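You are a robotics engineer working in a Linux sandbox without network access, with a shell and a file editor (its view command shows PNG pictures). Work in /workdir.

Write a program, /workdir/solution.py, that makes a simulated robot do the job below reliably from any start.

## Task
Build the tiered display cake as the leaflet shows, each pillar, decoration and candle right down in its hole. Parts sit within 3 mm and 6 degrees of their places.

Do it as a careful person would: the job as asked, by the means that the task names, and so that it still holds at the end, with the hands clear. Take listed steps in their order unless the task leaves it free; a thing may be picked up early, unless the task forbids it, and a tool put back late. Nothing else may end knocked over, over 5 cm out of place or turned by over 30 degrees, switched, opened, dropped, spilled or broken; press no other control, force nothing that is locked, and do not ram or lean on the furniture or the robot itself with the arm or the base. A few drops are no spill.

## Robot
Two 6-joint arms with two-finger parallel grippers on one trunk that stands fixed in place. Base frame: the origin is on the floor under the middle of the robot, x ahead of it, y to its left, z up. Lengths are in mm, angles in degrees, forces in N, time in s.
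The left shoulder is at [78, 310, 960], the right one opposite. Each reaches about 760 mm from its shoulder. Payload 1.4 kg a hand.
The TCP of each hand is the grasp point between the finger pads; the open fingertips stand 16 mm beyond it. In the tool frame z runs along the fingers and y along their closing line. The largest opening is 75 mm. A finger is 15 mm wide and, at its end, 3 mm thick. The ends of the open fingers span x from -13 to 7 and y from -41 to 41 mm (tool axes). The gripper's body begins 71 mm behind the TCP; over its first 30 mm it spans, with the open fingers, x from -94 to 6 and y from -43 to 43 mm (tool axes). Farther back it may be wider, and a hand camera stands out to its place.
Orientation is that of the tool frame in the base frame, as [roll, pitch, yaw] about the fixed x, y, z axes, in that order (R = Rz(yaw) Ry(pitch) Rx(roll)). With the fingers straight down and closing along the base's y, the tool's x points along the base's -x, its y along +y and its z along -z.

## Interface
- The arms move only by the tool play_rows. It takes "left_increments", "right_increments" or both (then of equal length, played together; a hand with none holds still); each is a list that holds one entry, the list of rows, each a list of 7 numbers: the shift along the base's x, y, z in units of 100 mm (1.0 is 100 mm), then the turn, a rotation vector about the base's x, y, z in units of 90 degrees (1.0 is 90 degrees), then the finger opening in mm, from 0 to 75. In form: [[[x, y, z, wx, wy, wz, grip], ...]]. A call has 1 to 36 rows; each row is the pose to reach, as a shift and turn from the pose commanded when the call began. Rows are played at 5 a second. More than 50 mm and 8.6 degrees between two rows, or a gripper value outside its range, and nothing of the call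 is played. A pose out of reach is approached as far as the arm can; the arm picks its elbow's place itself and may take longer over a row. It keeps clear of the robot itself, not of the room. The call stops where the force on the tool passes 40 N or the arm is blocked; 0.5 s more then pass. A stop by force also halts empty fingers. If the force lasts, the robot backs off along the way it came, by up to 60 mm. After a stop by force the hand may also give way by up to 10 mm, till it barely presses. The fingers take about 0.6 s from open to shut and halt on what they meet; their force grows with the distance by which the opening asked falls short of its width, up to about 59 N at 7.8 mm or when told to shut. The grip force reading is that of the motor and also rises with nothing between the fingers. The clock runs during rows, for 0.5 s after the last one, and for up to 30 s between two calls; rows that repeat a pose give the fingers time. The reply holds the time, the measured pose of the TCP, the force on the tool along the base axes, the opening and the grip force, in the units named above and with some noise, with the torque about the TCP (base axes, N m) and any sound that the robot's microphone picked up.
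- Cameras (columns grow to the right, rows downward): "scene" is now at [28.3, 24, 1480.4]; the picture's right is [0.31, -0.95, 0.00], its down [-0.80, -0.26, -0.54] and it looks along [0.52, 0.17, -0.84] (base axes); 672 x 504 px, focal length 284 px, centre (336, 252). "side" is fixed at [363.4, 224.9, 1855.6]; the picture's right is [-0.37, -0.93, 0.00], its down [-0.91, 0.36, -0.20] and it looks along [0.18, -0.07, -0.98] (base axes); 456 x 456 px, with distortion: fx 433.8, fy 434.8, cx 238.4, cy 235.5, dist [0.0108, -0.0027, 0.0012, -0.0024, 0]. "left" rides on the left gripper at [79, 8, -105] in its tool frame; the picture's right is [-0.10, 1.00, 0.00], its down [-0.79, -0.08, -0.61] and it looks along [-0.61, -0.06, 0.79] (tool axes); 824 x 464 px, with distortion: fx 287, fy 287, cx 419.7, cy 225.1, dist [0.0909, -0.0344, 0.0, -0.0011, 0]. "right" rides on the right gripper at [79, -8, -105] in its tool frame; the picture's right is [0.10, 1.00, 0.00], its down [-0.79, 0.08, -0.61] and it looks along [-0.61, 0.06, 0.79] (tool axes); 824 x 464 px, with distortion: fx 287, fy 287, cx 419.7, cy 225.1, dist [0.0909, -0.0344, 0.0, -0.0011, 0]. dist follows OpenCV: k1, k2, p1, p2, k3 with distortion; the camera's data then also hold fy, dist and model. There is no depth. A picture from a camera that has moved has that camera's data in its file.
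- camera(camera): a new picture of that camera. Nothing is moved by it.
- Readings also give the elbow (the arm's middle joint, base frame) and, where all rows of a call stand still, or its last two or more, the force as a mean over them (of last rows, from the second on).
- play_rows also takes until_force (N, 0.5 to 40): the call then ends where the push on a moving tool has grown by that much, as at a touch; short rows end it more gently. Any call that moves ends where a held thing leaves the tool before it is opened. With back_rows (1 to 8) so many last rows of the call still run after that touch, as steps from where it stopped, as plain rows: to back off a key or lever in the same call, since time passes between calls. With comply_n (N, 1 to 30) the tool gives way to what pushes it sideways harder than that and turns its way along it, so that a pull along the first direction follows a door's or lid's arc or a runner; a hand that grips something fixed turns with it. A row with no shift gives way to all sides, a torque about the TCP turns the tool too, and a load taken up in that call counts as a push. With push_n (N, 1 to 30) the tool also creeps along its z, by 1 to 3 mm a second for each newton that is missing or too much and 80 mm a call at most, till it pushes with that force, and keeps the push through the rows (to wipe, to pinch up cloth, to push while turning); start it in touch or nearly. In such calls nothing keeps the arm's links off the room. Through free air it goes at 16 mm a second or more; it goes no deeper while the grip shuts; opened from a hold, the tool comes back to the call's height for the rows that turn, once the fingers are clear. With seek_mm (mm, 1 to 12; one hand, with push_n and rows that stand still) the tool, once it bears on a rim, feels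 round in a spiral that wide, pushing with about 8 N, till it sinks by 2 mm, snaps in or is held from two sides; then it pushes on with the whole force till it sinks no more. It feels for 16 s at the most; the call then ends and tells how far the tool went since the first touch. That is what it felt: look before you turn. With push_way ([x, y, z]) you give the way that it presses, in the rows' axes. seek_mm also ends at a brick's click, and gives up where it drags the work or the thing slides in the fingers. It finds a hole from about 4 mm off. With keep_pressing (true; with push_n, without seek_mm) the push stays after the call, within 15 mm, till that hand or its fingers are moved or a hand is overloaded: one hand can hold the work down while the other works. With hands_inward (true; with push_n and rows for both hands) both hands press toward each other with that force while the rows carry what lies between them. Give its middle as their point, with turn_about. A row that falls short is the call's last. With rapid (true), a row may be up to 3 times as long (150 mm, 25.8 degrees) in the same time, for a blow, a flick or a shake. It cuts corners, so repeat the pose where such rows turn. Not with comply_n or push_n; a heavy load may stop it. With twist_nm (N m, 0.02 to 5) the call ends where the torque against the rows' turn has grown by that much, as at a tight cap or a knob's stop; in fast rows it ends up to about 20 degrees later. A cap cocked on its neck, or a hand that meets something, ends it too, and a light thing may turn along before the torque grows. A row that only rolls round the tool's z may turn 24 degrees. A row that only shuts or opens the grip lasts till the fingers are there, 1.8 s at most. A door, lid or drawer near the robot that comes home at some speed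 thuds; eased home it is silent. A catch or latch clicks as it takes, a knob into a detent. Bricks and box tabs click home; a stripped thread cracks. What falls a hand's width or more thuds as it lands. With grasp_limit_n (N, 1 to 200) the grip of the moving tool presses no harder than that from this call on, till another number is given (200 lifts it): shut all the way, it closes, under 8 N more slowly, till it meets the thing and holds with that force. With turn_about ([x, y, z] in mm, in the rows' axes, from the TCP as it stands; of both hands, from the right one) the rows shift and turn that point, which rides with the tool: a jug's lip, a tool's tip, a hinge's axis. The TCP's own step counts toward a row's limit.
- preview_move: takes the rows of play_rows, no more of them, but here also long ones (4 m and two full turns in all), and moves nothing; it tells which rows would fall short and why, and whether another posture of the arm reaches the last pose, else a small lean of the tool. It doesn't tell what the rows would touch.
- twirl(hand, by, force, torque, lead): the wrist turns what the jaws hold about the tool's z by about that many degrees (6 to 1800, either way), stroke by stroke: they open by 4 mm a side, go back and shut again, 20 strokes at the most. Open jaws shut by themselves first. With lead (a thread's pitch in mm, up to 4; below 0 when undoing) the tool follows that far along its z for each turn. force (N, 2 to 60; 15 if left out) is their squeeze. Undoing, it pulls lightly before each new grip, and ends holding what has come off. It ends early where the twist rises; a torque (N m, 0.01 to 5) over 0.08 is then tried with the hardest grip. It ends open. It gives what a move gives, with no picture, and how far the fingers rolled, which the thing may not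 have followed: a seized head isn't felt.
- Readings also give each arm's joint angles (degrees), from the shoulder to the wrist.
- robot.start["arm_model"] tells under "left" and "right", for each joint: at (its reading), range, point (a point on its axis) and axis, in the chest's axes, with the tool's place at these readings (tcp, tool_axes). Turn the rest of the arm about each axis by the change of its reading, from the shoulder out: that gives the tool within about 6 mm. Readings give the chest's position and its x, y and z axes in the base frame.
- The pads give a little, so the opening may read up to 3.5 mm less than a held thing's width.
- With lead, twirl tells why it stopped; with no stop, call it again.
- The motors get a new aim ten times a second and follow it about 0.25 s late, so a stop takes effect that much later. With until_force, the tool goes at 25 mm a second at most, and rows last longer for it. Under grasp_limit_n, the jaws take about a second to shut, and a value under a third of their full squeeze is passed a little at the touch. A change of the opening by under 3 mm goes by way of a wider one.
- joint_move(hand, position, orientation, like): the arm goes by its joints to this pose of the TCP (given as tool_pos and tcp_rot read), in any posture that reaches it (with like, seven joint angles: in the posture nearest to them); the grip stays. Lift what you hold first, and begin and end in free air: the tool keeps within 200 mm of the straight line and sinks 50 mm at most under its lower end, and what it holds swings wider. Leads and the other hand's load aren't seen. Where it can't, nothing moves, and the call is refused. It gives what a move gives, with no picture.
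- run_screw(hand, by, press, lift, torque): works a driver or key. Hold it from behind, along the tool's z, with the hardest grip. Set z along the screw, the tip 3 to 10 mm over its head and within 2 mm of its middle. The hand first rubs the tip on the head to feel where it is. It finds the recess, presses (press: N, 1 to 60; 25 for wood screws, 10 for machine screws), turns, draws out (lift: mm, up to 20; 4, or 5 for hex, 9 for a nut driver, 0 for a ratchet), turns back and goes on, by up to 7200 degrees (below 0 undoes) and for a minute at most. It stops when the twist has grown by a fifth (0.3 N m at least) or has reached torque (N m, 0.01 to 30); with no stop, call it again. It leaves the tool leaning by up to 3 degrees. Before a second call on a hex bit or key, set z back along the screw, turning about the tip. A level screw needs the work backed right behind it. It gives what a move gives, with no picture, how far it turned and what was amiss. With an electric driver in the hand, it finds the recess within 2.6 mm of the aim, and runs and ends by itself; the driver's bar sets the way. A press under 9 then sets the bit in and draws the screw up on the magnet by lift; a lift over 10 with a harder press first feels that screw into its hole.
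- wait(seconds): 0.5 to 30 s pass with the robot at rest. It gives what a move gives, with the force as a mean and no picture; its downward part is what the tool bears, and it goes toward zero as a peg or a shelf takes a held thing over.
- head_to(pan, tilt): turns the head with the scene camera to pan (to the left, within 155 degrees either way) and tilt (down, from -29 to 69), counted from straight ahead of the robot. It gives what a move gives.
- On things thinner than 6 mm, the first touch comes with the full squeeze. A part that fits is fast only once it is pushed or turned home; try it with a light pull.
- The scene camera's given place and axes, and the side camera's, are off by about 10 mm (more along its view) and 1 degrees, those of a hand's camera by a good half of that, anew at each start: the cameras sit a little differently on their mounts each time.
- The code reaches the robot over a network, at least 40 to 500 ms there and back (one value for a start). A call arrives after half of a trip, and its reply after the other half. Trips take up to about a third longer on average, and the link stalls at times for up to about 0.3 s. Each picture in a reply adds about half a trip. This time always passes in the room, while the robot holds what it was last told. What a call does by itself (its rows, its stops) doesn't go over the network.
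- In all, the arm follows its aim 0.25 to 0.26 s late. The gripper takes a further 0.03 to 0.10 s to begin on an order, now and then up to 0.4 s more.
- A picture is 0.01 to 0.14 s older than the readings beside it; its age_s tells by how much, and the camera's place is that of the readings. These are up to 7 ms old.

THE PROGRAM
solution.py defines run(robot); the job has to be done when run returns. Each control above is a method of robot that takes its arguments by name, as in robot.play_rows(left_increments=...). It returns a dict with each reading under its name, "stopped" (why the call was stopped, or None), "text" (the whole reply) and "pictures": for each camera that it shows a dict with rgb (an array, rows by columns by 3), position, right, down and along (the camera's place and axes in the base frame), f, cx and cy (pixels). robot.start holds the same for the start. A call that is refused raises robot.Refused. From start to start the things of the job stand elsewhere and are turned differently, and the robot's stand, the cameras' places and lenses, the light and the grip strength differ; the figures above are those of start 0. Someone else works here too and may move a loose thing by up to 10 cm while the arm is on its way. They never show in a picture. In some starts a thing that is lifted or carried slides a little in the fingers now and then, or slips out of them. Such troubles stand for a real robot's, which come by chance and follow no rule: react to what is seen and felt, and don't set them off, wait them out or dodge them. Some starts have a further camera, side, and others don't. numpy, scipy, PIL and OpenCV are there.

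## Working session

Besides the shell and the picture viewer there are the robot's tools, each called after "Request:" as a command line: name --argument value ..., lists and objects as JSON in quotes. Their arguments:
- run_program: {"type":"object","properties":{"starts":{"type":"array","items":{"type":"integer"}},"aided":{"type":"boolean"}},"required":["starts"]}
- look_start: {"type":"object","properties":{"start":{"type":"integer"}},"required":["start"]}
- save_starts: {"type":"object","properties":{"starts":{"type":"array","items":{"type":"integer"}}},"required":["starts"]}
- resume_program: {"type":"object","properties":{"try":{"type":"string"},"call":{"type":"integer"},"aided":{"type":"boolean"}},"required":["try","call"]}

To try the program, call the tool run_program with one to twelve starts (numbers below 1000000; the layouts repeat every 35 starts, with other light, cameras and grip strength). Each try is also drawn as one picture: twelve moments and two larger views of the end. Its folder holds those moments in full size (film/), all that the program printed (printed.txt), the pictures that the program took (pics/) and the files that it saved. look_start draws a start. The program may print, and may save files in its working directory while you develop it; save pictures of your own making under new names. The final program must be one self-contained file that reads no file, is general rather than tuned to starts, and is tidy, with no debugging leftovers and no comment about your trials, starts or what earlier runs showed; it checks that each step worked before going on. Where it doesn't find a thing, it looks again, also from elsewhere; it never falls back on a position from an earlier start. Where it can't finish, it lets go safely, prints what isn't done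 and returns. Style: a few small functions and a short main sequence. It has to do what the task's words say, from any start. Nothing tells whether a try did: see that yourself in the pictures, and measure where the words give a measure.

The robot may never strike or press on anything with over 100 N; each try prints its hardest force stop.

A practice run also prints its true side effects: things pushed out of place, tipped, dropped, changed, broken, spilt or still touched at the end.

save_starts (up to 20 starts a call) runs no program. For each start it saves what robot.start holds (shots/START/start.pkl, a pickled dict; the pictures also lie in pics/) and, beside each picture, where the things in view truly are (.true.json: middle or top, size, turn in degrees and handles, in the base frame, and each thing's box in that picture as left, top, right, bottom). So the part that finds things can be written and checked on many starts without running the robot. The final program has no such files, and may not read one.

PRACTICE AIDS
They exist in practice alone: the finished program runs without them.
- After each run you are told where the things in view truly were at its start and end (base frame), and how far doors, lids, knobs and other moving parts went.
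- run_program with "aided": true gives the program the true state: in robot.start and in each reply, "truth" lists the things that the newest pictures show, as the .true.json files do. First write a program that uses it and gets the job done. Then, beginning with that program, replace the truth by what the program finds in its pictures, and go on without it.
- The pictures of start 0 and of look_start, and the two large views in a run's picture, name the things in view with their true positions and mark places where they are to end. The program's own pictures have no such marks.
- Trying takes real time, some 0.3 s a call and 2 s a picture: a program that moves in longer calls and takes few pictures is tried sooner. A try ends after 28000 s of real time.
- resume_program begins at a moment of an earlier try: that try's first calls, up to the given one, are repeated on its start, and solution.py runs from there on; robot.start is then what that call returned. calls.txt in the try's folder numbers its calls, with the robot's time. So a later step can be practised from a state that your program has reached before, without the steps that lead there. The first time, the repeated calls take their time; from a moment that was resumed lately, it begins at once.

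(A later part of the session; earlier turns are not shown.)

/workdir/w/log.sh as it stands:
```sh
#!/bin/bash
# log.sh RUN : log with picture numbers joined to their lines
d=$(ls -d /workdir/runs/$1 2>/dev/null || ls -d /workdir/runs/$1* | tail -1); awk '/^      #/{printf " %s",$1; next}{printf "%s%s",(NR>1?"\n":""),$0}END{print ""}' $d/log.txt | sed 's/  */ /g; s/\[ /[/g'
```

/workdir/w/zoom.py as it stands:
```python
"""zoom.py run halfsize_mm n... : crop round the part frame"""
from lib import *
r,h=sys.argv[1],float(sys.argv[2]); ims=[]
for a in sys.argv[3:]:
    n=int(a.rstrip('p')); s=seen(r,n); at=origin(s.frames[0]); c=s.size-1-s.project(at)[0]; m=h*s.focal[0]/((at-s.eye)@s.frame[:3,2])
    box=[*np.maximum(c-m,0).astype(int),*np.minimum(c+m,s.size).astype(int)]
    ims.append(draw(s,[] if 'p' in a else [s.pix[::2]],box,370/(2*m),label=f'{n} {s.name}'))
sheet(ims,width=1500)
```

View /workdir/w/a.png

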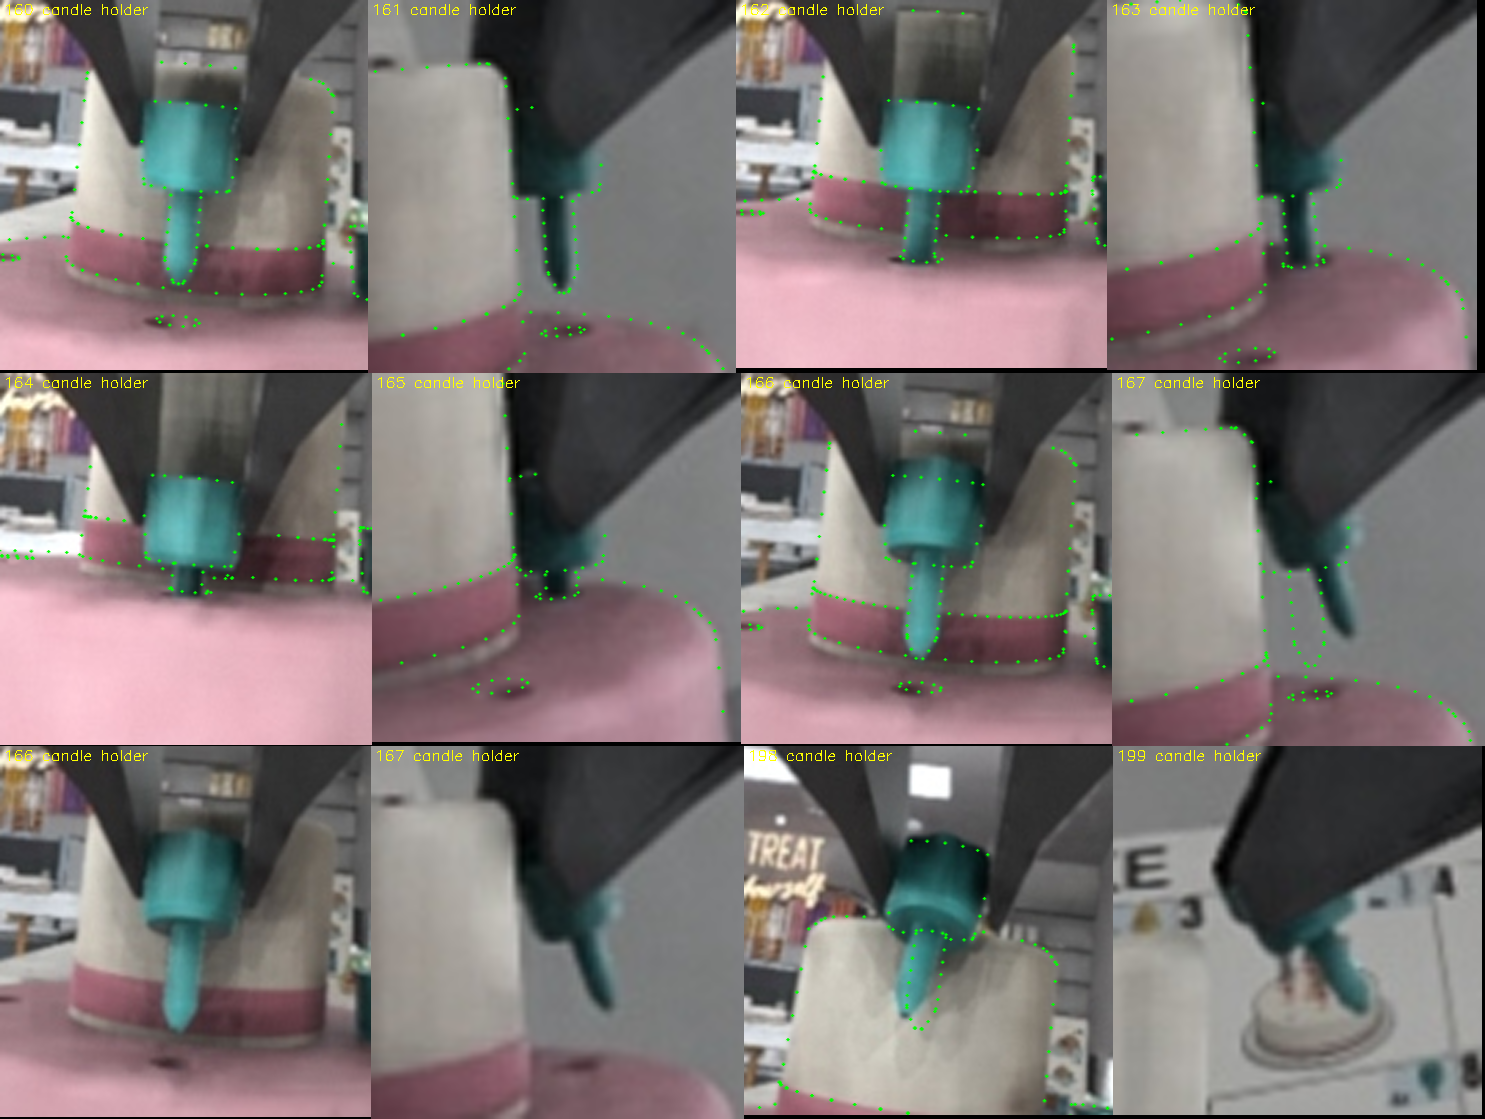

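```bash
cd /workdir; cat > w/ins.sh <<'E'
#!/bin/bash
# ins.sh RUN : per placement, the tips
/workdir/w/log.sh $1 | awk '/^PLAN/{printf "\n%s\n",substr($0,1,60)} /^ tip/{sub(/ tilt.*/,""); sub(/ tip /,""); printf "%s",$0} /TROUBLE|POOR/{printf " %s ",$1} /SEATED/{printf " OK"}'; echo
E
chmod +x w/ins.sh; for s in 64 63 68; do echo "=== $s"; w/ins.sh 033_start$s | awk 'length($0)>135 || /TROUB/{print p; print $0} {p=$0}' | cut -c1-1500; done
```

```text
=== 64
PLAN pillar left [40.0 37.5 -15.0 14.8 27.6] [465.4 452.9 78
[-0.1 1.7 63.3][-2.6 -0.7 37.2] POOR  POOR [6.8 -1.3 37.7] POOR  POOR [0.7 -1.4 36.7] POOR  POOR [1.0 1.1 37.9] POOR  POOR [3.8 -1.4 36.9] POOR  POOR [-1.7 0.5 22.1] POOR  POOR [5.1 -0.9 12.8][-2.8 2.9 36.4] POOR  POOR [5.2 -1.5 38.8] POOR  POOR [4.8 -2.4 36.8] POOR  POOR [1.1 -1.7 36.2] POOR  POOR [-0.0 0.7 36.3][-6.7 1.8 23.1] POOR  POOR [-0.0 1.2 36.7] POOR  POOR [8.1 -1.2 37.9] POOR  POOR [4.1 -0.4 37.2] POOR  POOR [0.2 1.3 39.0] POOR  POOR [0.0 -0.7 36.2][-4.6 0.9 24.6] TROUBLE  POOR  POOR [4.4 1.7 55.0] POOR  POOR [0.6 -0.5 37.5] POOR  POOR [0.8 -0.0 36.3] POOR  POOR [3.3 -0.6 35.8] POOR  POOR [1.5 -1.2 38.9] POOR [-2.8 0.4 26.7] POOR  POOR [17.5 -3.6 19.0][-3.1 1.2 35.1] POOR  POOR [3.5 -0.4 37.9] POOR  POOR [-0.2 -0.9 36.3] POOR  POOR [0.0 0.9 37.3] POOR  POOR [-0.1 -0.5 38.0] POOR  POOR [-3.6 0.6 26.7] POOR  POOR [15.8 -2.8 17.6] POOR  POOR [2.7 -1.0 36.6] POOR  POOR [1.1 -0.4 24.7] POOR  POOR [15.4 -2.8 18.0] TROUBLE  POOR  POOR [-3.5 -3.1 48.1] POOR  POOR [1.4 -0.4 37.3] POOR  POOR [3.7 2.4 33.4] POOR  POOR [2.2 0.3 38.1] POOR  POOR [1.8 1.3 25.5] POOR  POOR [19.3 13.6 13.7] POOR  POOR [4.0 -0.1 34.1] POOR  POOR [2.3 -0.1 36.2] POOR  POOR [3.0 1.0 30.4] POOR  POOR [0.3 2.5 36.4] POOR  POOR [3.2 1.6 37.2] POOR  POOR [0.8 0.6 30.1] TROUBLE  POOR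  POOR [-2.4 1.4 58.8] POOR  POOR [-3.8 0.8 38.3] POOR  POOR [-0.3 -1.1 36.4][3.3 -0.5 36.9][2.3 -0.9 37.1][3.4 -0.3 24.2] POOR  POOR [12.9 -2.7 17.1] POOR  POOR [2.4 -1.4 32.0][2.7 0.0 35.3][3.5 -0.3 22.1] POOR  POOR [11.4 -2
=== 63
PLAN rose left [40.0 45.0 45.0 9.9 13.9] [448.5 522.7 782.0]
[-5.0 3.0 45.8][1.3 -2.8 28.4][1.7 -0.8 28.4][0.1 0.5 23.2][1.4 -0.5 27.3][-0.0 0.7 23.1][1.2 -0.7 29.3][0.2 0.2 23.2] TROUBLE [-0.5 2.0 46.8][1.4 -2.2 27.8][1.5 -2.0 29.5][1.0 -1.5 18.6][1.4 -1.5 0.4] OK
=== 68
PLAN candle holder left [30.0 -45.0 0.0 9.4 -0.1] [466.4 -11
[-4.1 -1.3 50.0][1.3 1.8 27.4][-0.1 -0.6 20.7][1.9 -0.4 11.9][2.7 0.1 13.7][0.3 1.6 21.1][-0.2 -1.7 20.7][0.7 -0.2 18.6][2.6 0.4 12.3][1.7 0.3 15.5][0.1 -1.0 20.2][3.1 -0.3 12.7][3.2 0.6 13.6] TROUBLE [2.0 -1.8 39.0][0.4 -0.1 19.2][3.6 0.1 14.3][0.3 -0.3 19.1][3.2 0.1 13.8][0.0 -0.6 20.3][3.7 0.5 14.5] TROUBLE [-11.8 -4.6 30.0][3.5 -2.4 24.5][1.1 -2.1 22.4][-1.1 0.0 6.0][0.5 -0.2 1.8] OK
PLAN candle right [65.0 7.5 82.5 13.7 10.6] [517.4 -262.6 74
[-9.0 3.2 30.4][-0.9 1.2 17.1][1.1 -2.0 19.9][0.5 -0.3 16.1][0.6 0.2 5.4][-0.8 0.3 5.4][2.8 0.4 12.7][0.0 0.5 15.4][-0.7 -0.1 0.5][-0.6 0.0 -0.2] OK
PLAN candle right [55.0 7.5 -37.5 24.8 11.3] [524.2 -214.0 7
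[1.3 -0.6 34.0][0.1 -1.7 11.7][0.1 0.3 12.8][2.2 3.4 10.5][1.0 -0.6 12.1][1.0 -0.8 15.6][-0.3 1.3 15.0][0.1 -0.4 14.4][0.2 0.1 6.1][-0.6 0.2 0.7] OK
```

```bash
cd /workdir; w/log.sh 033_start64 | awk '/^PLAN pillar/{n++} n==2' | cut -c1-170 | grep -v moved | head -50;  w/log.sh 033_start63 | awk '/^PLAN rose left .40.0 45.0 45.0/{n++} n>=1' | cut -c1-170 | grep -v moved | sed -n '12,45p'
```

```text
PLAN pillar left [40.0 37.5 -15.0 14.8 27.6] [465.4 452.9 782.0]
 travel right [230.0 -530.0 1050.0] rise 0 0 spare 12.0 [30.0 30.0] 32
 travel left [395.5 425.3 950.7] rise 0 0 spare 3.0 [14.7 30.0] 16
 repeat 0.94 0.70
 repeat 0.94 0.60
 sight left high rack [-2.5 -0.4 0.8 0.4 0.7 -0.2] share 0.94 752
 travel left [460.7 448.3 878.7] rise 0 0 spare 4.6 [30.0 22.6] 8
 sight left high rack [0.5 0.8 -1.2 0.1 -0.1 0.0] share 0.90 750
 adjust l/high rack 0.90(569) l/pillar 0.92(181) #29
 sight left high rack [0.2 0.6 -0.9 0.0 -0.1 -0.0] share 0.85 834
 adjust l/high rack 0.81(648) l/pillar 0.89(185) #30
 settle [-0.5 -1.0 0.9 0.2 -0.1 0.0]
 grasp miss [-0.5 -1.0 0.9 0.2 -0.1 0.0]
 gripped pillar 21.00 [-0.1 0.4 0.1 0.1 -0.1 0.1] 15.00
 lifted 21.00 [1.0 0.1 3.9 0.1 -0.3 -0.0] [-0.2 0.2 -3.4]
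 in hand [-0.0 -0.6 0.6 -0.5 0.3 -0.0] [(0.79, 196), (0.78, 196)]
 side view 37.00 186 0.67
 travel left [484.1 203.9 938.1] rise 30 0 spare 3.0 [19.8 25.0] 15
 travel right [459.6 67.4 895.7] rise 0 0 spare 12.0 [30.0 30.0] 33
 in hand [-0.6 0.2 0.5 0.2 0.8 -0.0] [(0.76, 200), (0.74, 200)]
 sight left large tier [-2.5 -0.8 1.1 -0.4 0.3 0.1] share 0.88 344
 sight right large tier [-0.0 0.8 -0.8 -0.1 0.1 0.5] share 0.76 565
 adjust l/large tier 0.89(347) l/pillar 0.75(196) r/large tier 0.76(564) r/pillar 0.46(164) #31 #32
 tip [-0.1 1.7 63.3] tilt [0.2 -0.8 0.1]
 settle [-0.5 1.0 0.2 -0.1 0.1 0.1]
 settle [0.9 -0.8 1.1 -0.0 -0.1 0.0]
 settle [-0.7 -0.6 0.4 -0.0 -0.2 -0.2]
 adjust l/large tier 0.91(381) l/pillar 0.58(195) r/large tier 0.78(564) r/pillar 0.56(156) #33 #34
 tip [-2.6 -0.7 37.2] tilt [0.2 0.4 -0.3]
 settle [0.4 1.1 0.4 -0.1 -0.1 -0.2]
 settle [0.3 0.1 0.0 -0.0 -0.2 0.1]
 adjust l/large tier 0.91(391) l/pillar 0.62(196) r/large tier 0.81(564) r/pillar 0.29(129) #35 #36
POOR
 in hand [2.0 -0.5 0.2 -0.5 -2.1 -0.0] [(0.71, 197), (0.72, 197)]
 sight left large tier [-0.2 0.1 -0.0 -0.1 -0.1 0.1] share 0.91 392
 sight right large tier [0.5 -0.6 0.1 0.0 -0.0 -0.7] share 0.81 562
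 adjust l/large tier 0.91(392) l/pillar 0.70(198) r/large tier 0.82(560) r/pillar 0.31(116) #37 #38
POOR
 tip [6.8 -1.3 37.7] tilt [-1.0 -4.0 0.1]
 settle [-0.3 -0.0 -0.7 0.1 0.1 0.1]
 adjust l/large tier 0.94(390) l/pillar 0.76(199) r/large tier 0.82(564) r/pillar 0.34(137) #39 #40
POOR
 in hand [0.2 -0.0 0.0 -0.1 -0.2 -0.0] [(0.76, 199), (0.76, 199)]
 sight left large tier [-0.4 0.2 0.0 -0.1 -0.2 0.1] share 0.94 391
 sight right large tier [0.8 -0.5 0.0 0.0 0.0 -0.3] share 0.80 562
 adjust l/large tier 0.94(390) l/pillar 0.77(199) r/large tier 0.81(563) r/pillar 0.33(138) #41 #42
POOR
 tip [0.7 -1.4 36.7] tilt [0.1 -0.5 -0.1]
 settle [-0.6 0.3 0.1 -0.1 -0.1 -0.0]
 adjust l/large tier 0.90(387) l/pillar 0.70(201) r/large tier 0.78(564) r/pillar 0.27(140) #43 #44
 settle [-2.4 -1.0 -3.4 -0.2 0.4 0.0]
 settle [1.1 1.2 1.2 0.1 -0.2 0.0]
 settle [1.3 -0.8 2.0 0.1 -0.3 -0.3]
 grasp miss [1.3 -0.8 2.0 0.1 -0.3 -0.3]
 gripped rose 29.50 [-0.2 0.3 0.1 0.2 0.0 0.1] 15.50
 lifted 29.50 [1.1 -0.3 0.9 -0.2 0.1 -0.1] [0.0 0.1 -3.7]
 in hand [0.0 0.2 0.4 0.1 -0.1 -0.0] [(0.47, 116), (0.52, 113)]
 side view 29.00 237 0.60
 travel left [451.6 96.2 895.1] rise 120 0 spare 6.9 [16.3 24.9] 26
 travel right [490.2 -59.9 888.8] rise 0 0 spare 12.0 [30.0 30.0] 31
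 in hand [-0.0 -0.1 -0.1 -0.1 0.1 0.0] [(0.5, 116), (0.51, 113)]
 sight left large tier [1.2 -3.5 -0.3 -1.1 -0.9 0.5] share 0.77 850
 sight right large tier [-1.0 1.8 -5.1 -0.4 -0.0 -0.5] share 0.68 900
 adjust l/large tier 0.77(848) l/rose 0.52(117) r/large tier 0.69(883) r/rose 0.84(103) #89 #90
 tip [-5.0 3.0 45.8] tilt [-0.4 2.9 -0.2]
 settle [0.1 -0.5 -1.2 -0.0 0.1 -0.1]
 adjust l/large tier 0.72(847) l/rose 0.47(116) r/large tier 0.70(812) r/rose 0.90(109) #91 #92
 tip [1.3 -2.8 28.4] tilt [-0.3 0.3 -0.3]
 settle [0.2 0.0 -0.3 0.0 -0.0 0.2]
 adjust l/large tier 0.72(846) l/rose 0.45(116) r/large tier 0.67(814) r/rose 0.89(103) #93 #94
 tip [1.7 -0.8 28.4] tilt [0.0 0.1 0.2]
 adjust l/large tier 0.72(837) l/rose 0.46(116) r/large tier 0.70(793) r/rose 0.94(100) #95 #96
 tip [0.1 0.5 23.2] tilt [0.7 0.9 -0.0]
 settle [-0.9 0.2 1.1 -0.0 0.0 0.2]
 settle [-0.0 0.6 -0.8 0.2 -0.0 0.0]
 adjust l/large tier 0.71(843) l/rose 0.47(116) r/large tier 0.69(815) r/rose 0.91(102) #97 #98
 tip [1.4 -0.5 27.3] tilt [0.3 0.0 0.0]
NOTE moving [-1.2 0.6 -2.2]
 adjust l/large tier 0.69(832) l/rose 0.47(116) r/large tier 0.70(798) r/rose 0.92(100) #99 #100
 tip [-0.0 0.7 23.1] tilt [0.8 0.4 -0.0]
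 settle [-1.8 0.3 -1.7 0.1 0.2 0.0]
 settle [1.0 -0.4 -0.3 0.1 0.0 -0.2]
 settle [0.2 0.4 0.9 -0.1 0.0 -0.0]
 adjust l/large tier 0.74(846) l/rose 0.47(116) r/large tier 0.69(818) r/rose 0.87(103) #101 #102
```

```bash
cd /workdir/w; python3 zoom.py 033_start64 75 33 34 35 36 35p 36p 39 40; cp a.png b.png; python3 zoom.py 033_start63 32 93 94 95 96 95p 96p 99p 100p; python3 -c "
import cv2,numpy as np
a,b=cv2.imread('b.png'),cv2.imread('a.png'); w=max(a.shape[1],b.shape[1]); p=lambda i:np.pad(i,((0,0),(0,w-i.shape[1]),(0,0))); cv2.imwrite('a.png',np.vstack([p(a),p(b)]))"
```

```text
(no output)
```

View /workdir/w/a.png

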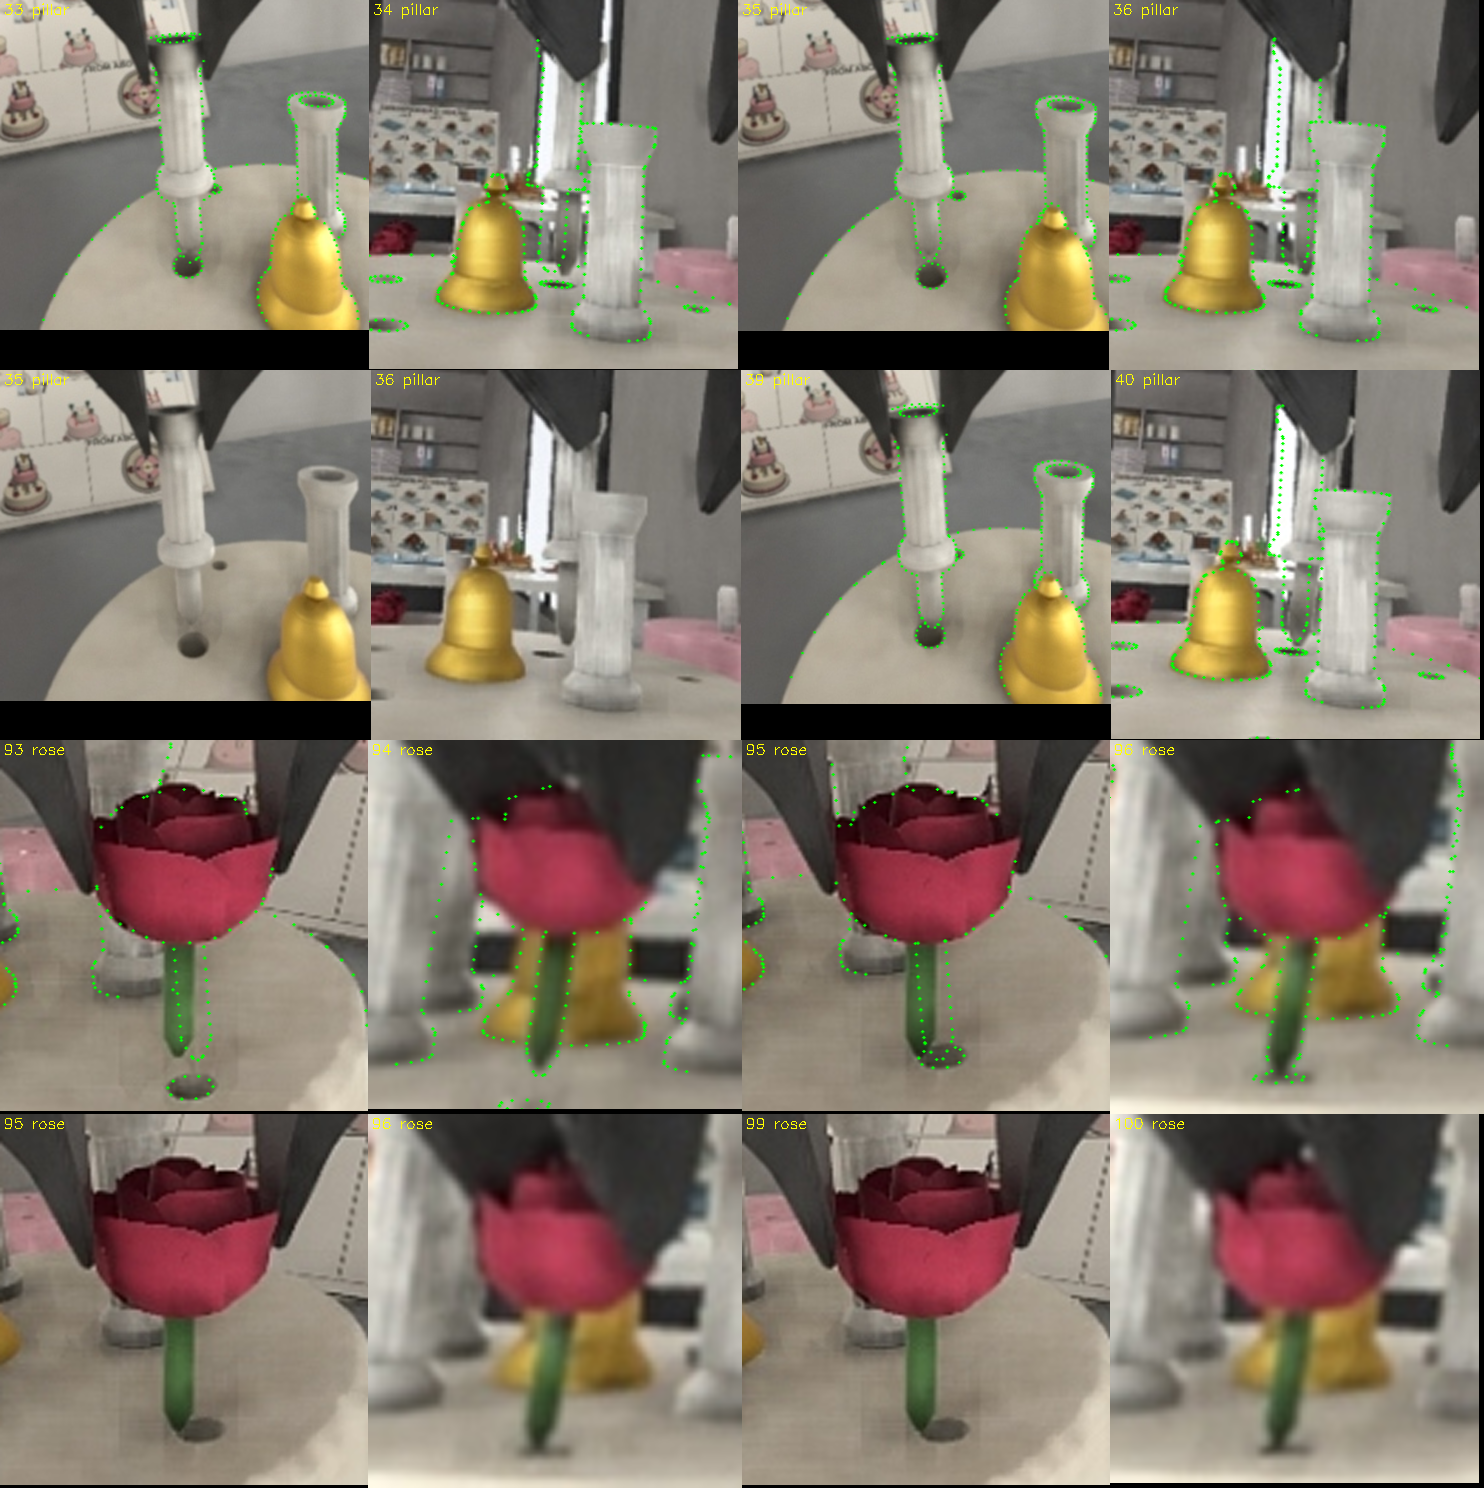

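```bash
cd /workdir; ls; wc -l src/*.py w/src/*.py 2>/dev/null; cat w/build.sh
```

```text
pics
runs
shots
solution.py
src
start0
w
   93 src/a_geometry.py
  153 src/b_shapes.py
  251 src/c_vision.py
   62 src/d_hand.py
  153 src/d_things.py
   42 src/e_kinematics.py
   29 src/e_room.py
  210 src/f_arm.py
  243 src/g_world.py
  101 src/h_plan.py
   92 src/i_pick.py
  172 src/j_place.py
   76 src/k_shift.py
   83 src/l_recover.py
   95 src/z_main.py
 1855 total
#!/bin/bash
# build.sh [extra file]: solution = sources + dev helpers + extra
cd /workdir; cat src/[a-y]_*.py w/dev.py ${1:-src/z_main.py} > solution.py; python3 -m pyflakes solution.py 2>/dev/null | head; python3 -c "import ast;ast.parse(open('/workdir/solution.py').read())"
```

```bash
cd /workdir; cat src/a_geometry.py src/b_shapes.py src/c_vision.py
```

```text
from dataclasses import dataclass, field, replace
from functools import lru_cache
from itertools import product

import cv2
import numpy as np
from scipy.linalg import block_diag
from scipy.optimize import least_squares
from scipy.spatial import ConvexHull
from scipy.spatial.transform import Rotation

# ---------------------------------------------------------------- geometry
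# Poses are 4 x 4 matrices; lengths are in mm and angles in degrees.

UP = np.array([0.0, 0.0, 1.0])


def pose(place=(0, 0, 0), turn=(0, 0, 0)):
    """The pose with this origin and this rotation vector."""
    result = np.eye(4)
    result[:3, :3] = cv2.Rodrigues(np.radians(np.asarray(turn, float)))[0]
    result[:3, 3] = place
    return result


def upright(place, yaw=0.0):
    return pose(place, (0, 0, yaw))


def tool_pose(place, heading, lean):
    """The fingers close level and lean from straight down toward the heading."""
    return upright(place, heading) @ pose(turn=(0, 180 - lean, 0))


def inverse(frame):
    return np.linalg.inv(frame)


def apply(frame, points):
    return np.asarray(points, float) @ frame[:3, :3].T + frame[:3, 3]


def origin(frame):
    return frame[:3, 3].copy()


def shifted(frame, by):
    result = frame.copy()
    result[:3, 3] += by
    return result


def nudged(frame, step):
    """The frame shifted by step[:3] and turned about its origin by step[3:]."""
    result = pose(turn=step[3:]) @ frame
    result[:3, 3] = frame[:3, 3] + step[:3]
    return result


def step_between(start, end):
    turn = Rotation.from_matrix(end[:3, :3] @ start[:3, :3].T).as_rotvec(degrees=True)
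    return np.r_[origin(end) - origin(start), turn]


def unit(vectors):
    vectors = np.asarray(vectors, float)
    return vectors / np.maximum(np.linalg.norm(vectors, axis=-1, keepdims=True), 1e-9)


def length(vector):
    return float(np.linalg.norm(vector))


def bearing(vector):
    return float(np.degrees(np.arctan2(vector[1], vector[0])))


def yaw_of(frame):
    return bearing(frame[:3, 0])


def angle_between(a, b):
    return float(np.degrees(np.arccos(np.clip(unit(a) @ unit(b), -1, 1))))


def wrapped(angle, period=360):
    return (angle + period / 2) % period - period / 2


def circle(count):
    angles = np.linspace(0, 2 * np.pi, count, endpoint=False)
    return np.c_[np.cos(angles), np.sin(angles), np.zeros(count)]


# ---------------------------------------------------------------- shapes
# A shape gives its outline as seen from an eye: rows of point, tangent, outward
# direction and colour. A colour is a mix of red, green and blue that is high inside.

DARK = (-0.4, -0.5, -0.2)
LIGHT = (0.3, 0.4, 0.3)
GOLD = (0.15, 0.85, -1.0)
RED = (1.0, -2.0, 0.6)
GREEN = (-1.0, 1.0, -0.4)
TEAL = (-1.0, 0.6, 0.4)
PURPLE = (0.0, -1.0, 1.0)
PINK = (0.9, -1.6, 0.7)
WOOD = (1.2, 0.0, -1.4)


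def outline_rows(points, tangents, outward, colour):
    return np.hstack(np.broadcast_arrays(points, tangents, outward, np.asarray(colour, float)))


class Ring:
    """A level circle drawn on a surface, such as the mouth of a hole."""

    def __init__(self, centre, radius, colour, outward=None, spacing=1.2):
        radial = circle(int(np.clip(2 * np.pi * radius / spacing, 20, 120)))
        self.rows = outline_rows(np.add(centre, radius * radial), np.cross(UP, radial),
                                 radial if outward is None else outward, colour)

    def outline(self, eye):
        return self.rows


class Edges:
    """Straight edges, each given as (from, to, outward)."""

    def __init__(self, edges, colour, spacing=4.0):
        rows = []
        for start, end, outward in edges:
            along = np.subtract(end, start)
            count = max(1, int(length(along) / spacing))
            points = start + np.outer((np.arange(count) + 0.5) / count, along)
            rows.append(outline_rows(points, unit(along), outward, colour))
        self.rows = np.vstack(rows)

    def outline(self, eye):
        return self.rows


class Slab:
    """A polygon, given anticlockwise, that is drawn out between two heights."""

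    def __init__(self, corners, low, high, colour, spacing):
        corners = np.c_[corners, np.zeros(len(corners))]
        ahead = np.roll(corners, -1, 0)
        self.rows = Edges([(a, b, np.cross(unit(b - a), UP)) for a, b in zip(corners, ahead)], colour, spacing).rows
        self.low, self.high = low, high

    def outline(self, eye):
        rows = self.rows.copy()
        facing = ((eye - rows[:, :3]) * rows[:, 6:9]).sum(1) > 0
        rows[:, 2] = np.where(facing == (2 * eye[2] > self.low + self.high), self.low, self.high)
        return rows


class Lathe:
    """A solid of revolution, given from the bottom up as (height, radius)."""

    def __init__(self, profile, colour, spacing=1.5):
        self.z, self.r = np.array(profile, float).T
        self.colour = colour
        self.middle = UP * (self.z[0] + self.z[-1]) / 2
        self.bound = np.hypot(self.z - self.middle[2], self.r).max()
        rise, spread = np.diff(self.z), np.diff(self.r)
        normals = unit(np.c_[rise, -spread])
        flank = []
        for i in np.flatnonzero(rise > 0.2):
            count = max(1, round(np.hypot(rise[i], spread[i]) / spacing))
            for share in (np.arange(count) + 0.5) / count:
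                flank.append((self.z[i] + share * rise[i], self.r[i] + share * spread[i], *normals[i]))
        self.flank = np.array(flank)
        corners = unit(np.vstack([(0, -1), normals]) + np.vstack([normals, (0, 1)]))
        rims = []
        for z, r, (out, up) in zip(self.z, self.r, corners):
            radial = circle(int(np.clip(2 * np.pi * r / spacing, 8, 120)))
            rims.append(outline_rows(r * radial + z * UP, np.cross(UP, radial), out * radial + up * UP, colour or DARK))
        self.rims = np.vstack(rims)

    def outline(self, eye):
        if self.colour is None:
            return np.zeros((0, 12))
        z, r, out, up = self.flank.T
        cosine = (r * out - (eye[2] - z) * up) / (out * max(np.hypot(*eye[:2]), 1e-6))
        rows = [self.rims]
        for side in (-1, 1):
            angle = np.arctan2(eye[1], eye[0]) + side * np.arccos(np.clip(cosine, -1, 1))
            radial = np.c_[np.cos(angle), np.sin(angle), 0 * angle]
            normal = radial * out[:, None] + np.outer(up, UP)
            rows.append(outline_rows(radial * r[:, None] + np.outer(z, UP), np.cross(normal, np.cross(UP, radial)),
                                     normal, self.colour)[abs(cosine) < 1])
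        rows = np.vstack(rows)
        return rows[~self.hides(eye, eye + 3 * (rows[:, :3] + 0.2 * rows[:, 6:9] - eye))]

    def hides(self, eye, points):
        """Whether the solid lies between the eye and each point."""
        keep = np.diff(self.z) > 1e-3
        z0, z1, r0, r1 = self.z[:-1][keep], self.z[1:][keep], self.r[:-1][keep], self.r[1:][keep]
        way = points - eye
        climb = np.where(abs(way[:, 2:]) < 1e-6, 1e-6, way[:, 2:])
        ends = (z0 - eye[2]) / climb, (z1 - eye[2]) / climb
        first, last = np.maximum(np.minimum(*ends), 0), np.minimum(np.maximum(*ends), 1)
        slope = (r1 - r0) / (z1 - z0)
        radius, growth = r0 + slope * (eye[2] - z0), slope * climb
        a = (way[:, :2] ** 2).sum(1, keepdims=True) - growth ** 2
        b = (way[:, :2] @ eye[:2])[:, None] - radius * growth
        c = eye[:2] @ eye[:2] - radius ** 2
        nearest = np.clip(-b / np.where(a > 1e-9, a, 1e-9), first, last)
        gap = np.min([(a * t + 2 * b) * t + c for t in (first, nearest, last)], axis=0)
        return ((gap < 0) & (first < last)).any(1)


class Block:
    """A convex solid that hides what is behind it."""

    def __init__(self, corners):
        corners = np.array(corners, float)
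        self.planes = ConvexHull(corners).equations
        self.middle = corners.mean(0)
        self.bound = np.linalg.norm(corners - self.middle, axis=1).max()

    def outline(self, eye):
        return np.zeros((0, 12))

    def hides(self, eye, points):
        height = self.planes[:, :3] @ eye + self.planes[:, 3]
        climb = (points - eye) @ self.planes[:, :3].T
        crossing = -height / np.where(abs(climb) < 1e-9, 1e-9, climb)
        enter = np.where(climb < 0, crossing, 0).max(1)
        leave = np.where(climb >= 0, crossing, 1).min(1)
        return np.maximum(enter, 0) < np.minimum(leave, 1)


def box_corners(xs, ys, zs):
    return np.array([(x, y, z) for x in xs for y in ys for z in zs], float)


def placed(shapes, frame=np.eye(4)):
    """A model is a list of (shape, pose)."""
    return [(shape, frame) for shape in shapes]


def moved(model, frame):
    return [(shape, frame @ local) for shape, local in model]


# ---------------------------------------------------------------- vision

def camera_pose(picture):
    """Where a picture's own data put its camera."""
    left, _, right = np.linalg.svd(np.array([picture[axis] for axis in ('right', 'down', 'along')]).T)
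    frame = pose(picture['position'])
    frame[:3, :3] = left @ right
    return frame


class Shot:
    """A picture and the pose of its camera."""

    def __init__(self, picture, frame, balance=1.0):
        self.rgb = picture['rgb'].astype(np.float32) * np.float32(balance)
        self.smooth = cv2.GaussianBlur(self.rgb, (0, 0), 0.7)
        self.frame = frame
        self.focal = np.array([picture['f'], picture.get('fy', picture['f'])])
        self.centre = np.array([picture['cx'], picture['cy']])
        self.dist = np.array(picture.get('dist', np.zeros(5)), float)
        self.size = np.array(self.rgb.shape[1::-1])

    @property
    def eye(self):
        return origin(self.frame)

    def project(self, points):
        local = (np.atleast_2d(points) - self.eye) @ self.frame[:3, :3]
        x, y = (local[:, :2] / np.maximum(local[:, 2:], 1e-3)).T
        k1, k2, p1, p2, _ = self.dist
        square = np.minimum(x * x + y * y, 3.2)
        scale = 1 + k1 * square + k2 * square ** 2
        bent = np.c_[x * scale + 2 * p1 * x * y + p2 * (square + 2 * x * x),
                     y * scale + p1 * (square + 2 * y * y) + 2 * p2 * x * y]
        return bent * self.focal + self.centre

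    def rays(self, pixels):
        plain = (np.array(pixels, float).reshape(-1, 1, 2) - self.centre) / self.focal
        plain = cv2.undistortPoints(plain, np.eye(3), self.dist).reshape(-1, 2)
        return unit(np.c_[plain, np.ones(len(plain))] @ self.frame[:3, :3].T)

    def on_level(self, pixels, height):
        rays = self.rays(pixels)
        return self.eye + rays * ((height - self.eye[2]) / np.minimum(rays[:, 2:], -1e-3))

    def shows(self, pixels, margin=3):
        return ((pixels > margin) & (pixels < self.size - 1 - margin)).all(-1)

    def colours(self, pixels):
        flat = np.ascontiguousarray(pixels, np.float32).reshape(len(pixels), -1, 2)
        found = cv2.remap(self.smooth, flat, None, cv2.INTER_LINEAR, borderMode=cv2.BORDER_REPLICATE)
        return found.reshape(*pixels.shape[:-1], 3)


def hidden(eye, points, model, owners=-1):
    """Which points lie behind a solid of the model, other than their own."""
    result, rays = np.zeros(len(points), bool), unit(points - eye)
    for index, (shape, frame) in enumerate(model):
        if hasattr(shape, 'hides'):
            middle = apply(frame, shape.middle) - eye
            near = (middle @ middle - (rays @ middle) ** 2 < shape.bound ** 2) & ~result & (owners != index)
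            if near.any():
                back = inverse(frame)
                result[near] = shape.hides(apply(back, eye), apply(back, points[near]))
    return result


def visible_outline(shot, model, screens=()):
    """Points on the model's visible outline, with their pixels, outward normals and colours."""
    rows, owners = [], []
    for index, (shape, frame) in enumerate(model):
        local = shape.outline(apply(inverse(frame), shot.eye))
        rows.append(np.c_[apply(frame, local[:, :3]), local[:, 3:6] @ frame[:3, :3].T,
                          local[:, 6:9] @ frame[:3, :3].T, local[:, 9:]])
        owners += [index] * len(local)
    rows, owners = np.vstack(rows), np.array(owners, int)
    inside = shot.shows(shot.project(rows[:, :3]), 5)
    rows, owners = rows[inside], owners[inside]
    probes = rows[:, :3] + 1.5 * unit(shot.eye - rows[:, :3])
    rows = rows[~hidden(shot.eye, probes, [*model, *screens], owners)]
    points = rows[:, :3]
    pixels = shot.project(points)
    tangents = unit(shot.project(points + 0.1 * rows[:, 3:6]) - pixels)
    normals = np.c_[tangents[:, 1], -tangents[:, 0]]
    normals *= np.sign(((shot.project(points + 0.1 * rows[:, 6:9]) - pixels) * normals).sum(1, keepdims=True))
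    return points, pixels, normals, rows[:, 9:]


def edge_profiles(shot, pixels, normals, colours, offsets):
    """How sharply each point's colour falls off, at these offsets along its normal."""
    spots = pixels[:, None] + offsets[None, :, None] * normals[:, None]
    fall = shot.colours(spots - normals[:, None]) - shot.colours(spots + normals[:, None])
    return np.einsum('nkc,nc->nk', fall, colours)


def find_edges(shot, pixels, normals, colours, reach):
    """The offset and strength of the best edge near each outline point."""
    offsets = np.arange(-reach, reach + 0.1, 0.5)
    fall = edge_profiles(shot, pixels, normals, colours, offsets)
    peaks = (fall[:, 1:-1] >= fall[:, :-2]) & (fall[:, 1:-1] > fall[:, 2:])
    score = peaks * fall[:, 1:-1] * np.exp(-0.7 * (offsets[1:-1] / reach) ** 2)
    best, row = score.argmax(1) + 1, np.arange(len(fall))
    before, at, after = fall[row, best - 1], fall[row, best], fall[row, best + 1]
    finer = np.clip(0.5 * (before - after) / np.minimum(before - 2 * at + after, -1e-6), -1, 1)
    return offsets[best] + 0.5 * finer, np.where(score.max(1) > 0, at, 0)


def best_shift(shot, pixels, normals, colours, reach):
    """The shift in the picture that lays most of an outline on edges of its colour."""
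    pick = np.linspace(0, len(pixels) - 1, min(len(pixels), 260)).astype(int)
    pixels, normals, colours = pixels[pick], normals[pick], colours[pick]
    centre = np.zeros(2)
    for span, stride in ((reach, 3.0), (3, 1.0)):
        line = np.arange(-span, span + 0.1, stride)
        shifts = centre + np.stack(np.meshgrid(line, line), -1).reshape(-1, 2)
        spots, across = pixels[:, None] + shifts[None], normals[:, None] * (stride + 0.5)
        fall = np.einsum('nkc,nc->nk', shot.colours(spots - across) - shot.colours(spots + across), colours)
        centre = shifts[np.clip(fall, -8, 30).sum(0).argmax()]
    return centre


def pixel_jacobian(shot, points, pixels, frame):
    """How the pixels move with each of the six parts of a nudge of the frame."""
    motions = [np.broadcast_to(axis, points.shape) for axis in np.eye(3)]
    motions += [np.radians(np.cross(axis, points - origin(frame))) for axis in np.eye(3)]
    return np.stack([(shot.project(points + 0.01 * motion) - pixels) / 0.01 for motion in motions], -1)


def spread(place, tilt, yaw):
    """The covariance of a guessed pose."""
    return np.diag(np.r_[np.broadcast_to(place, 3), tilt, tilt, yaw].astype(float) ** 2)


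def carried(doubt, pivot, frame):
    """A covariance given at a pivot, as it tells on a frame that rides with it."""
    lever = np.eye(6)
    lever[:3, 3:] = np.radians(np.cross(np.eye(3), origin(frame) - origin(pivot))).T
    return lever @ doubt @ lever.T


@dataclass
class Fit:
    frame: np.ndarray
    share: float        # of the visible outline that lies on edges
    count: int          # of the outline's visible points

    @property
    def worth(self):
        return self.share * min(1, self.count / 60)


def slide_onto(shot, model, frame, doubt, screens, reach):
    """The pose near this one that a shift of the whole outline in the picture suggests."""
    points, pixels, normals, colours = visible_outline(shot, moved(model, frame), screens)
    if len(points) < 12:
        return frame
    mean = pixel_jacobian(shot, points, pixels, frame).mean(0)
    gain = doubt @ mean.T @ np.linalg.inv(mean @ doubt @ mean.T + np.eye(2))
    return nudged(frame, gain @ best_shift(shot, pixels, normals, colours, reach))


class Evidence:
    """A model's visible outline, set against the nearest edges in a picture."""

    def __init__(self, shot, model, screens, reach):
        self.shot = shot
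        self.points, self.pixels, self.normals, colours = visible_outline(shot, model, screens)
        self.offsets, self.strength = np.zeros((2, len(self.points)))
        if len(self.points):
            self.offsets, self.strength = find_edges(shot, self.pixels, self.normals, colours, reach)

    def jacobian(self, frame):
        """How the outline moves across itself with each of the six parts of a nudge of a frame."""
        return np.einsum('nik,ni->nk', pixel_jacobian(self.shot, self.points, self.pixels, frame), self.normals)

    def matches(self):
        pixels_per_mm = self.shot.focal[0] / ((self.points - self.shot.eye) @ self.shot.frame[:3, 2])
        return (self.strength > 5) & (abs(self.offsets) < np.maximum(1.3, 0.8 * pixels_per_mm))


def robust_step(evidence, jacobian, prior, back, reach):
    """The step that best lays the outlines on their edges, against the pull back to the guess."""
    offsets = np.concatenate([item.offsets for item in evidence])
    trust = np.clip((np.concatenate([item.strength for item in evidence]) - 3) / 12, 0, 1)
    step = np.zeros(len(prior))
    for scale in (reach / 2, reach / 3, reach / 4, reach / 4):
        weights = trust / (1 + ((offsets - jacobian @ step) / scale) ** 2) ** 2 / (2 + 2 * scale ** 2)
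        step = np.linalg.solve(prior + jacobian.T @ (jacobian * weights[:, None]),
                               prior @ back + jacobian.T @ (weights * offsets))
    return step


def fit(shot, model, guess, doubt, screens=(), search=0, reaches=(10, 7, 5, 3.5, 2.5, 2.5), start=None):
    """Moves a model from its guessed pose till its outline lies on the picture's edges."""
    frame = guess if start is None else start
    if search:
        frame = slide_onto(shot, model, frame, doubt, screens, search)
    for reach in reaches:
        seen = Evidence(shot, moved(model, frame), screens, reach)
        if len(seen.points) < 12:
            return Fit(guess, 0.0, 0)
        step = robust_step([seen], seen.jacobian(frame), np.linalg.inv(doubt), step_between(frame, guess), reach)
        frame = nudged(frame, step)
    return Fit(frame, seen.matches().mean(), len(seen.points))


def fit_widely(shot, model, guess, doubt, screens, search):
    """The best of several fits, begun at the guess and at poses strewn round it."""
    best, chance = fit(shot, model, guess, doubt, screens, search=15), np.random.default_rng(0)
    for attempt in range(6):
        if best.share > (0.8 if attempt < 3 else 0.6):
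            break
        strewn = chance.multivariate_normal(np.zeros(6), doubt) * min(attempt, 0.75)
        start = nudged(best.frame if best.share > 0.4 else guess, strewn)
        found = fit(shot, model, guess, doubt, screens, search, (18, 14, 10, 7, 5, 3.5, 2.5, 2.5), start)
        if found.worth > best.worth + 0.01:
            best = found
    return best


def fit_turn(shot, model, frame, doubt, screens, span):
    """Fits a nearly round model anew, from the turn at which most of its outline lies on edges."""
    def score(turned):
        _, pixels, normals, colours = visible_outline(shot, moved(model, turned), screens)
        return find_edges(shot, pixels, normals, colours, 2)[1].clip(0, 25).mean() if len(pixels) else 0
    best = max((frame @ upright((0, 0, 0), turn) for turn in np.arange(-span, span + 1, 2.5)), key=score)
    return fit(shot, model, best, doubt, screens, reaches=(5, 3.5, 2.5, 2.5))


def best_in_tile(shot, model, frame, side, stride):
    """The score and pose of the best level shift of a model within a square round a pose."""
    points, _, normals, colours = visible_outline(shot, moved(model, frame))
    if len(points) < 30:
        return 0.0, frame
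    pick = np.linspace(0, len(points) - 1, min(len(points), 120)).astype(int)
    line = np.arange(-side / 2, side / 2, stride)
    shifts = box_corners(line, line, [0])
    spots = shot.project((points[pick, None] + shifts).reshape(-1, 3)).reshape(len(pick), -1, 2)
    across = normals[pick, None] * max(1.2, 0.6 * stride * shot.focal[0] / length(origin(frame) - shot.eye))
    fall = np.einsum('nkc,nc->nk', shot.colours(spots - across) - shot.colours(spots + across), colours[pick])
    scores = (np.clip(fall, -8, 24) * shot.shows(spots)).mean(0)
    return scores.max(), shifted(frame, shifts[scores.argmax()])


def search(shot, model, frames, doubt, screens=(), side=160, stride=5):
    """The best fit of a model in the squares round these poses."""
    tiles = sorted((best_in_tile(shot, model, frame, side, stride) for frame in frames), key=lambda tile: -tile[0])
    fits = [fit(shot, model, frame, doubt, screens, reaches=(5, 4, 3, 2.5, 2)) for _, frame in tiles[:5]]
    return max(fits, key=lambda found: found.worth)
```

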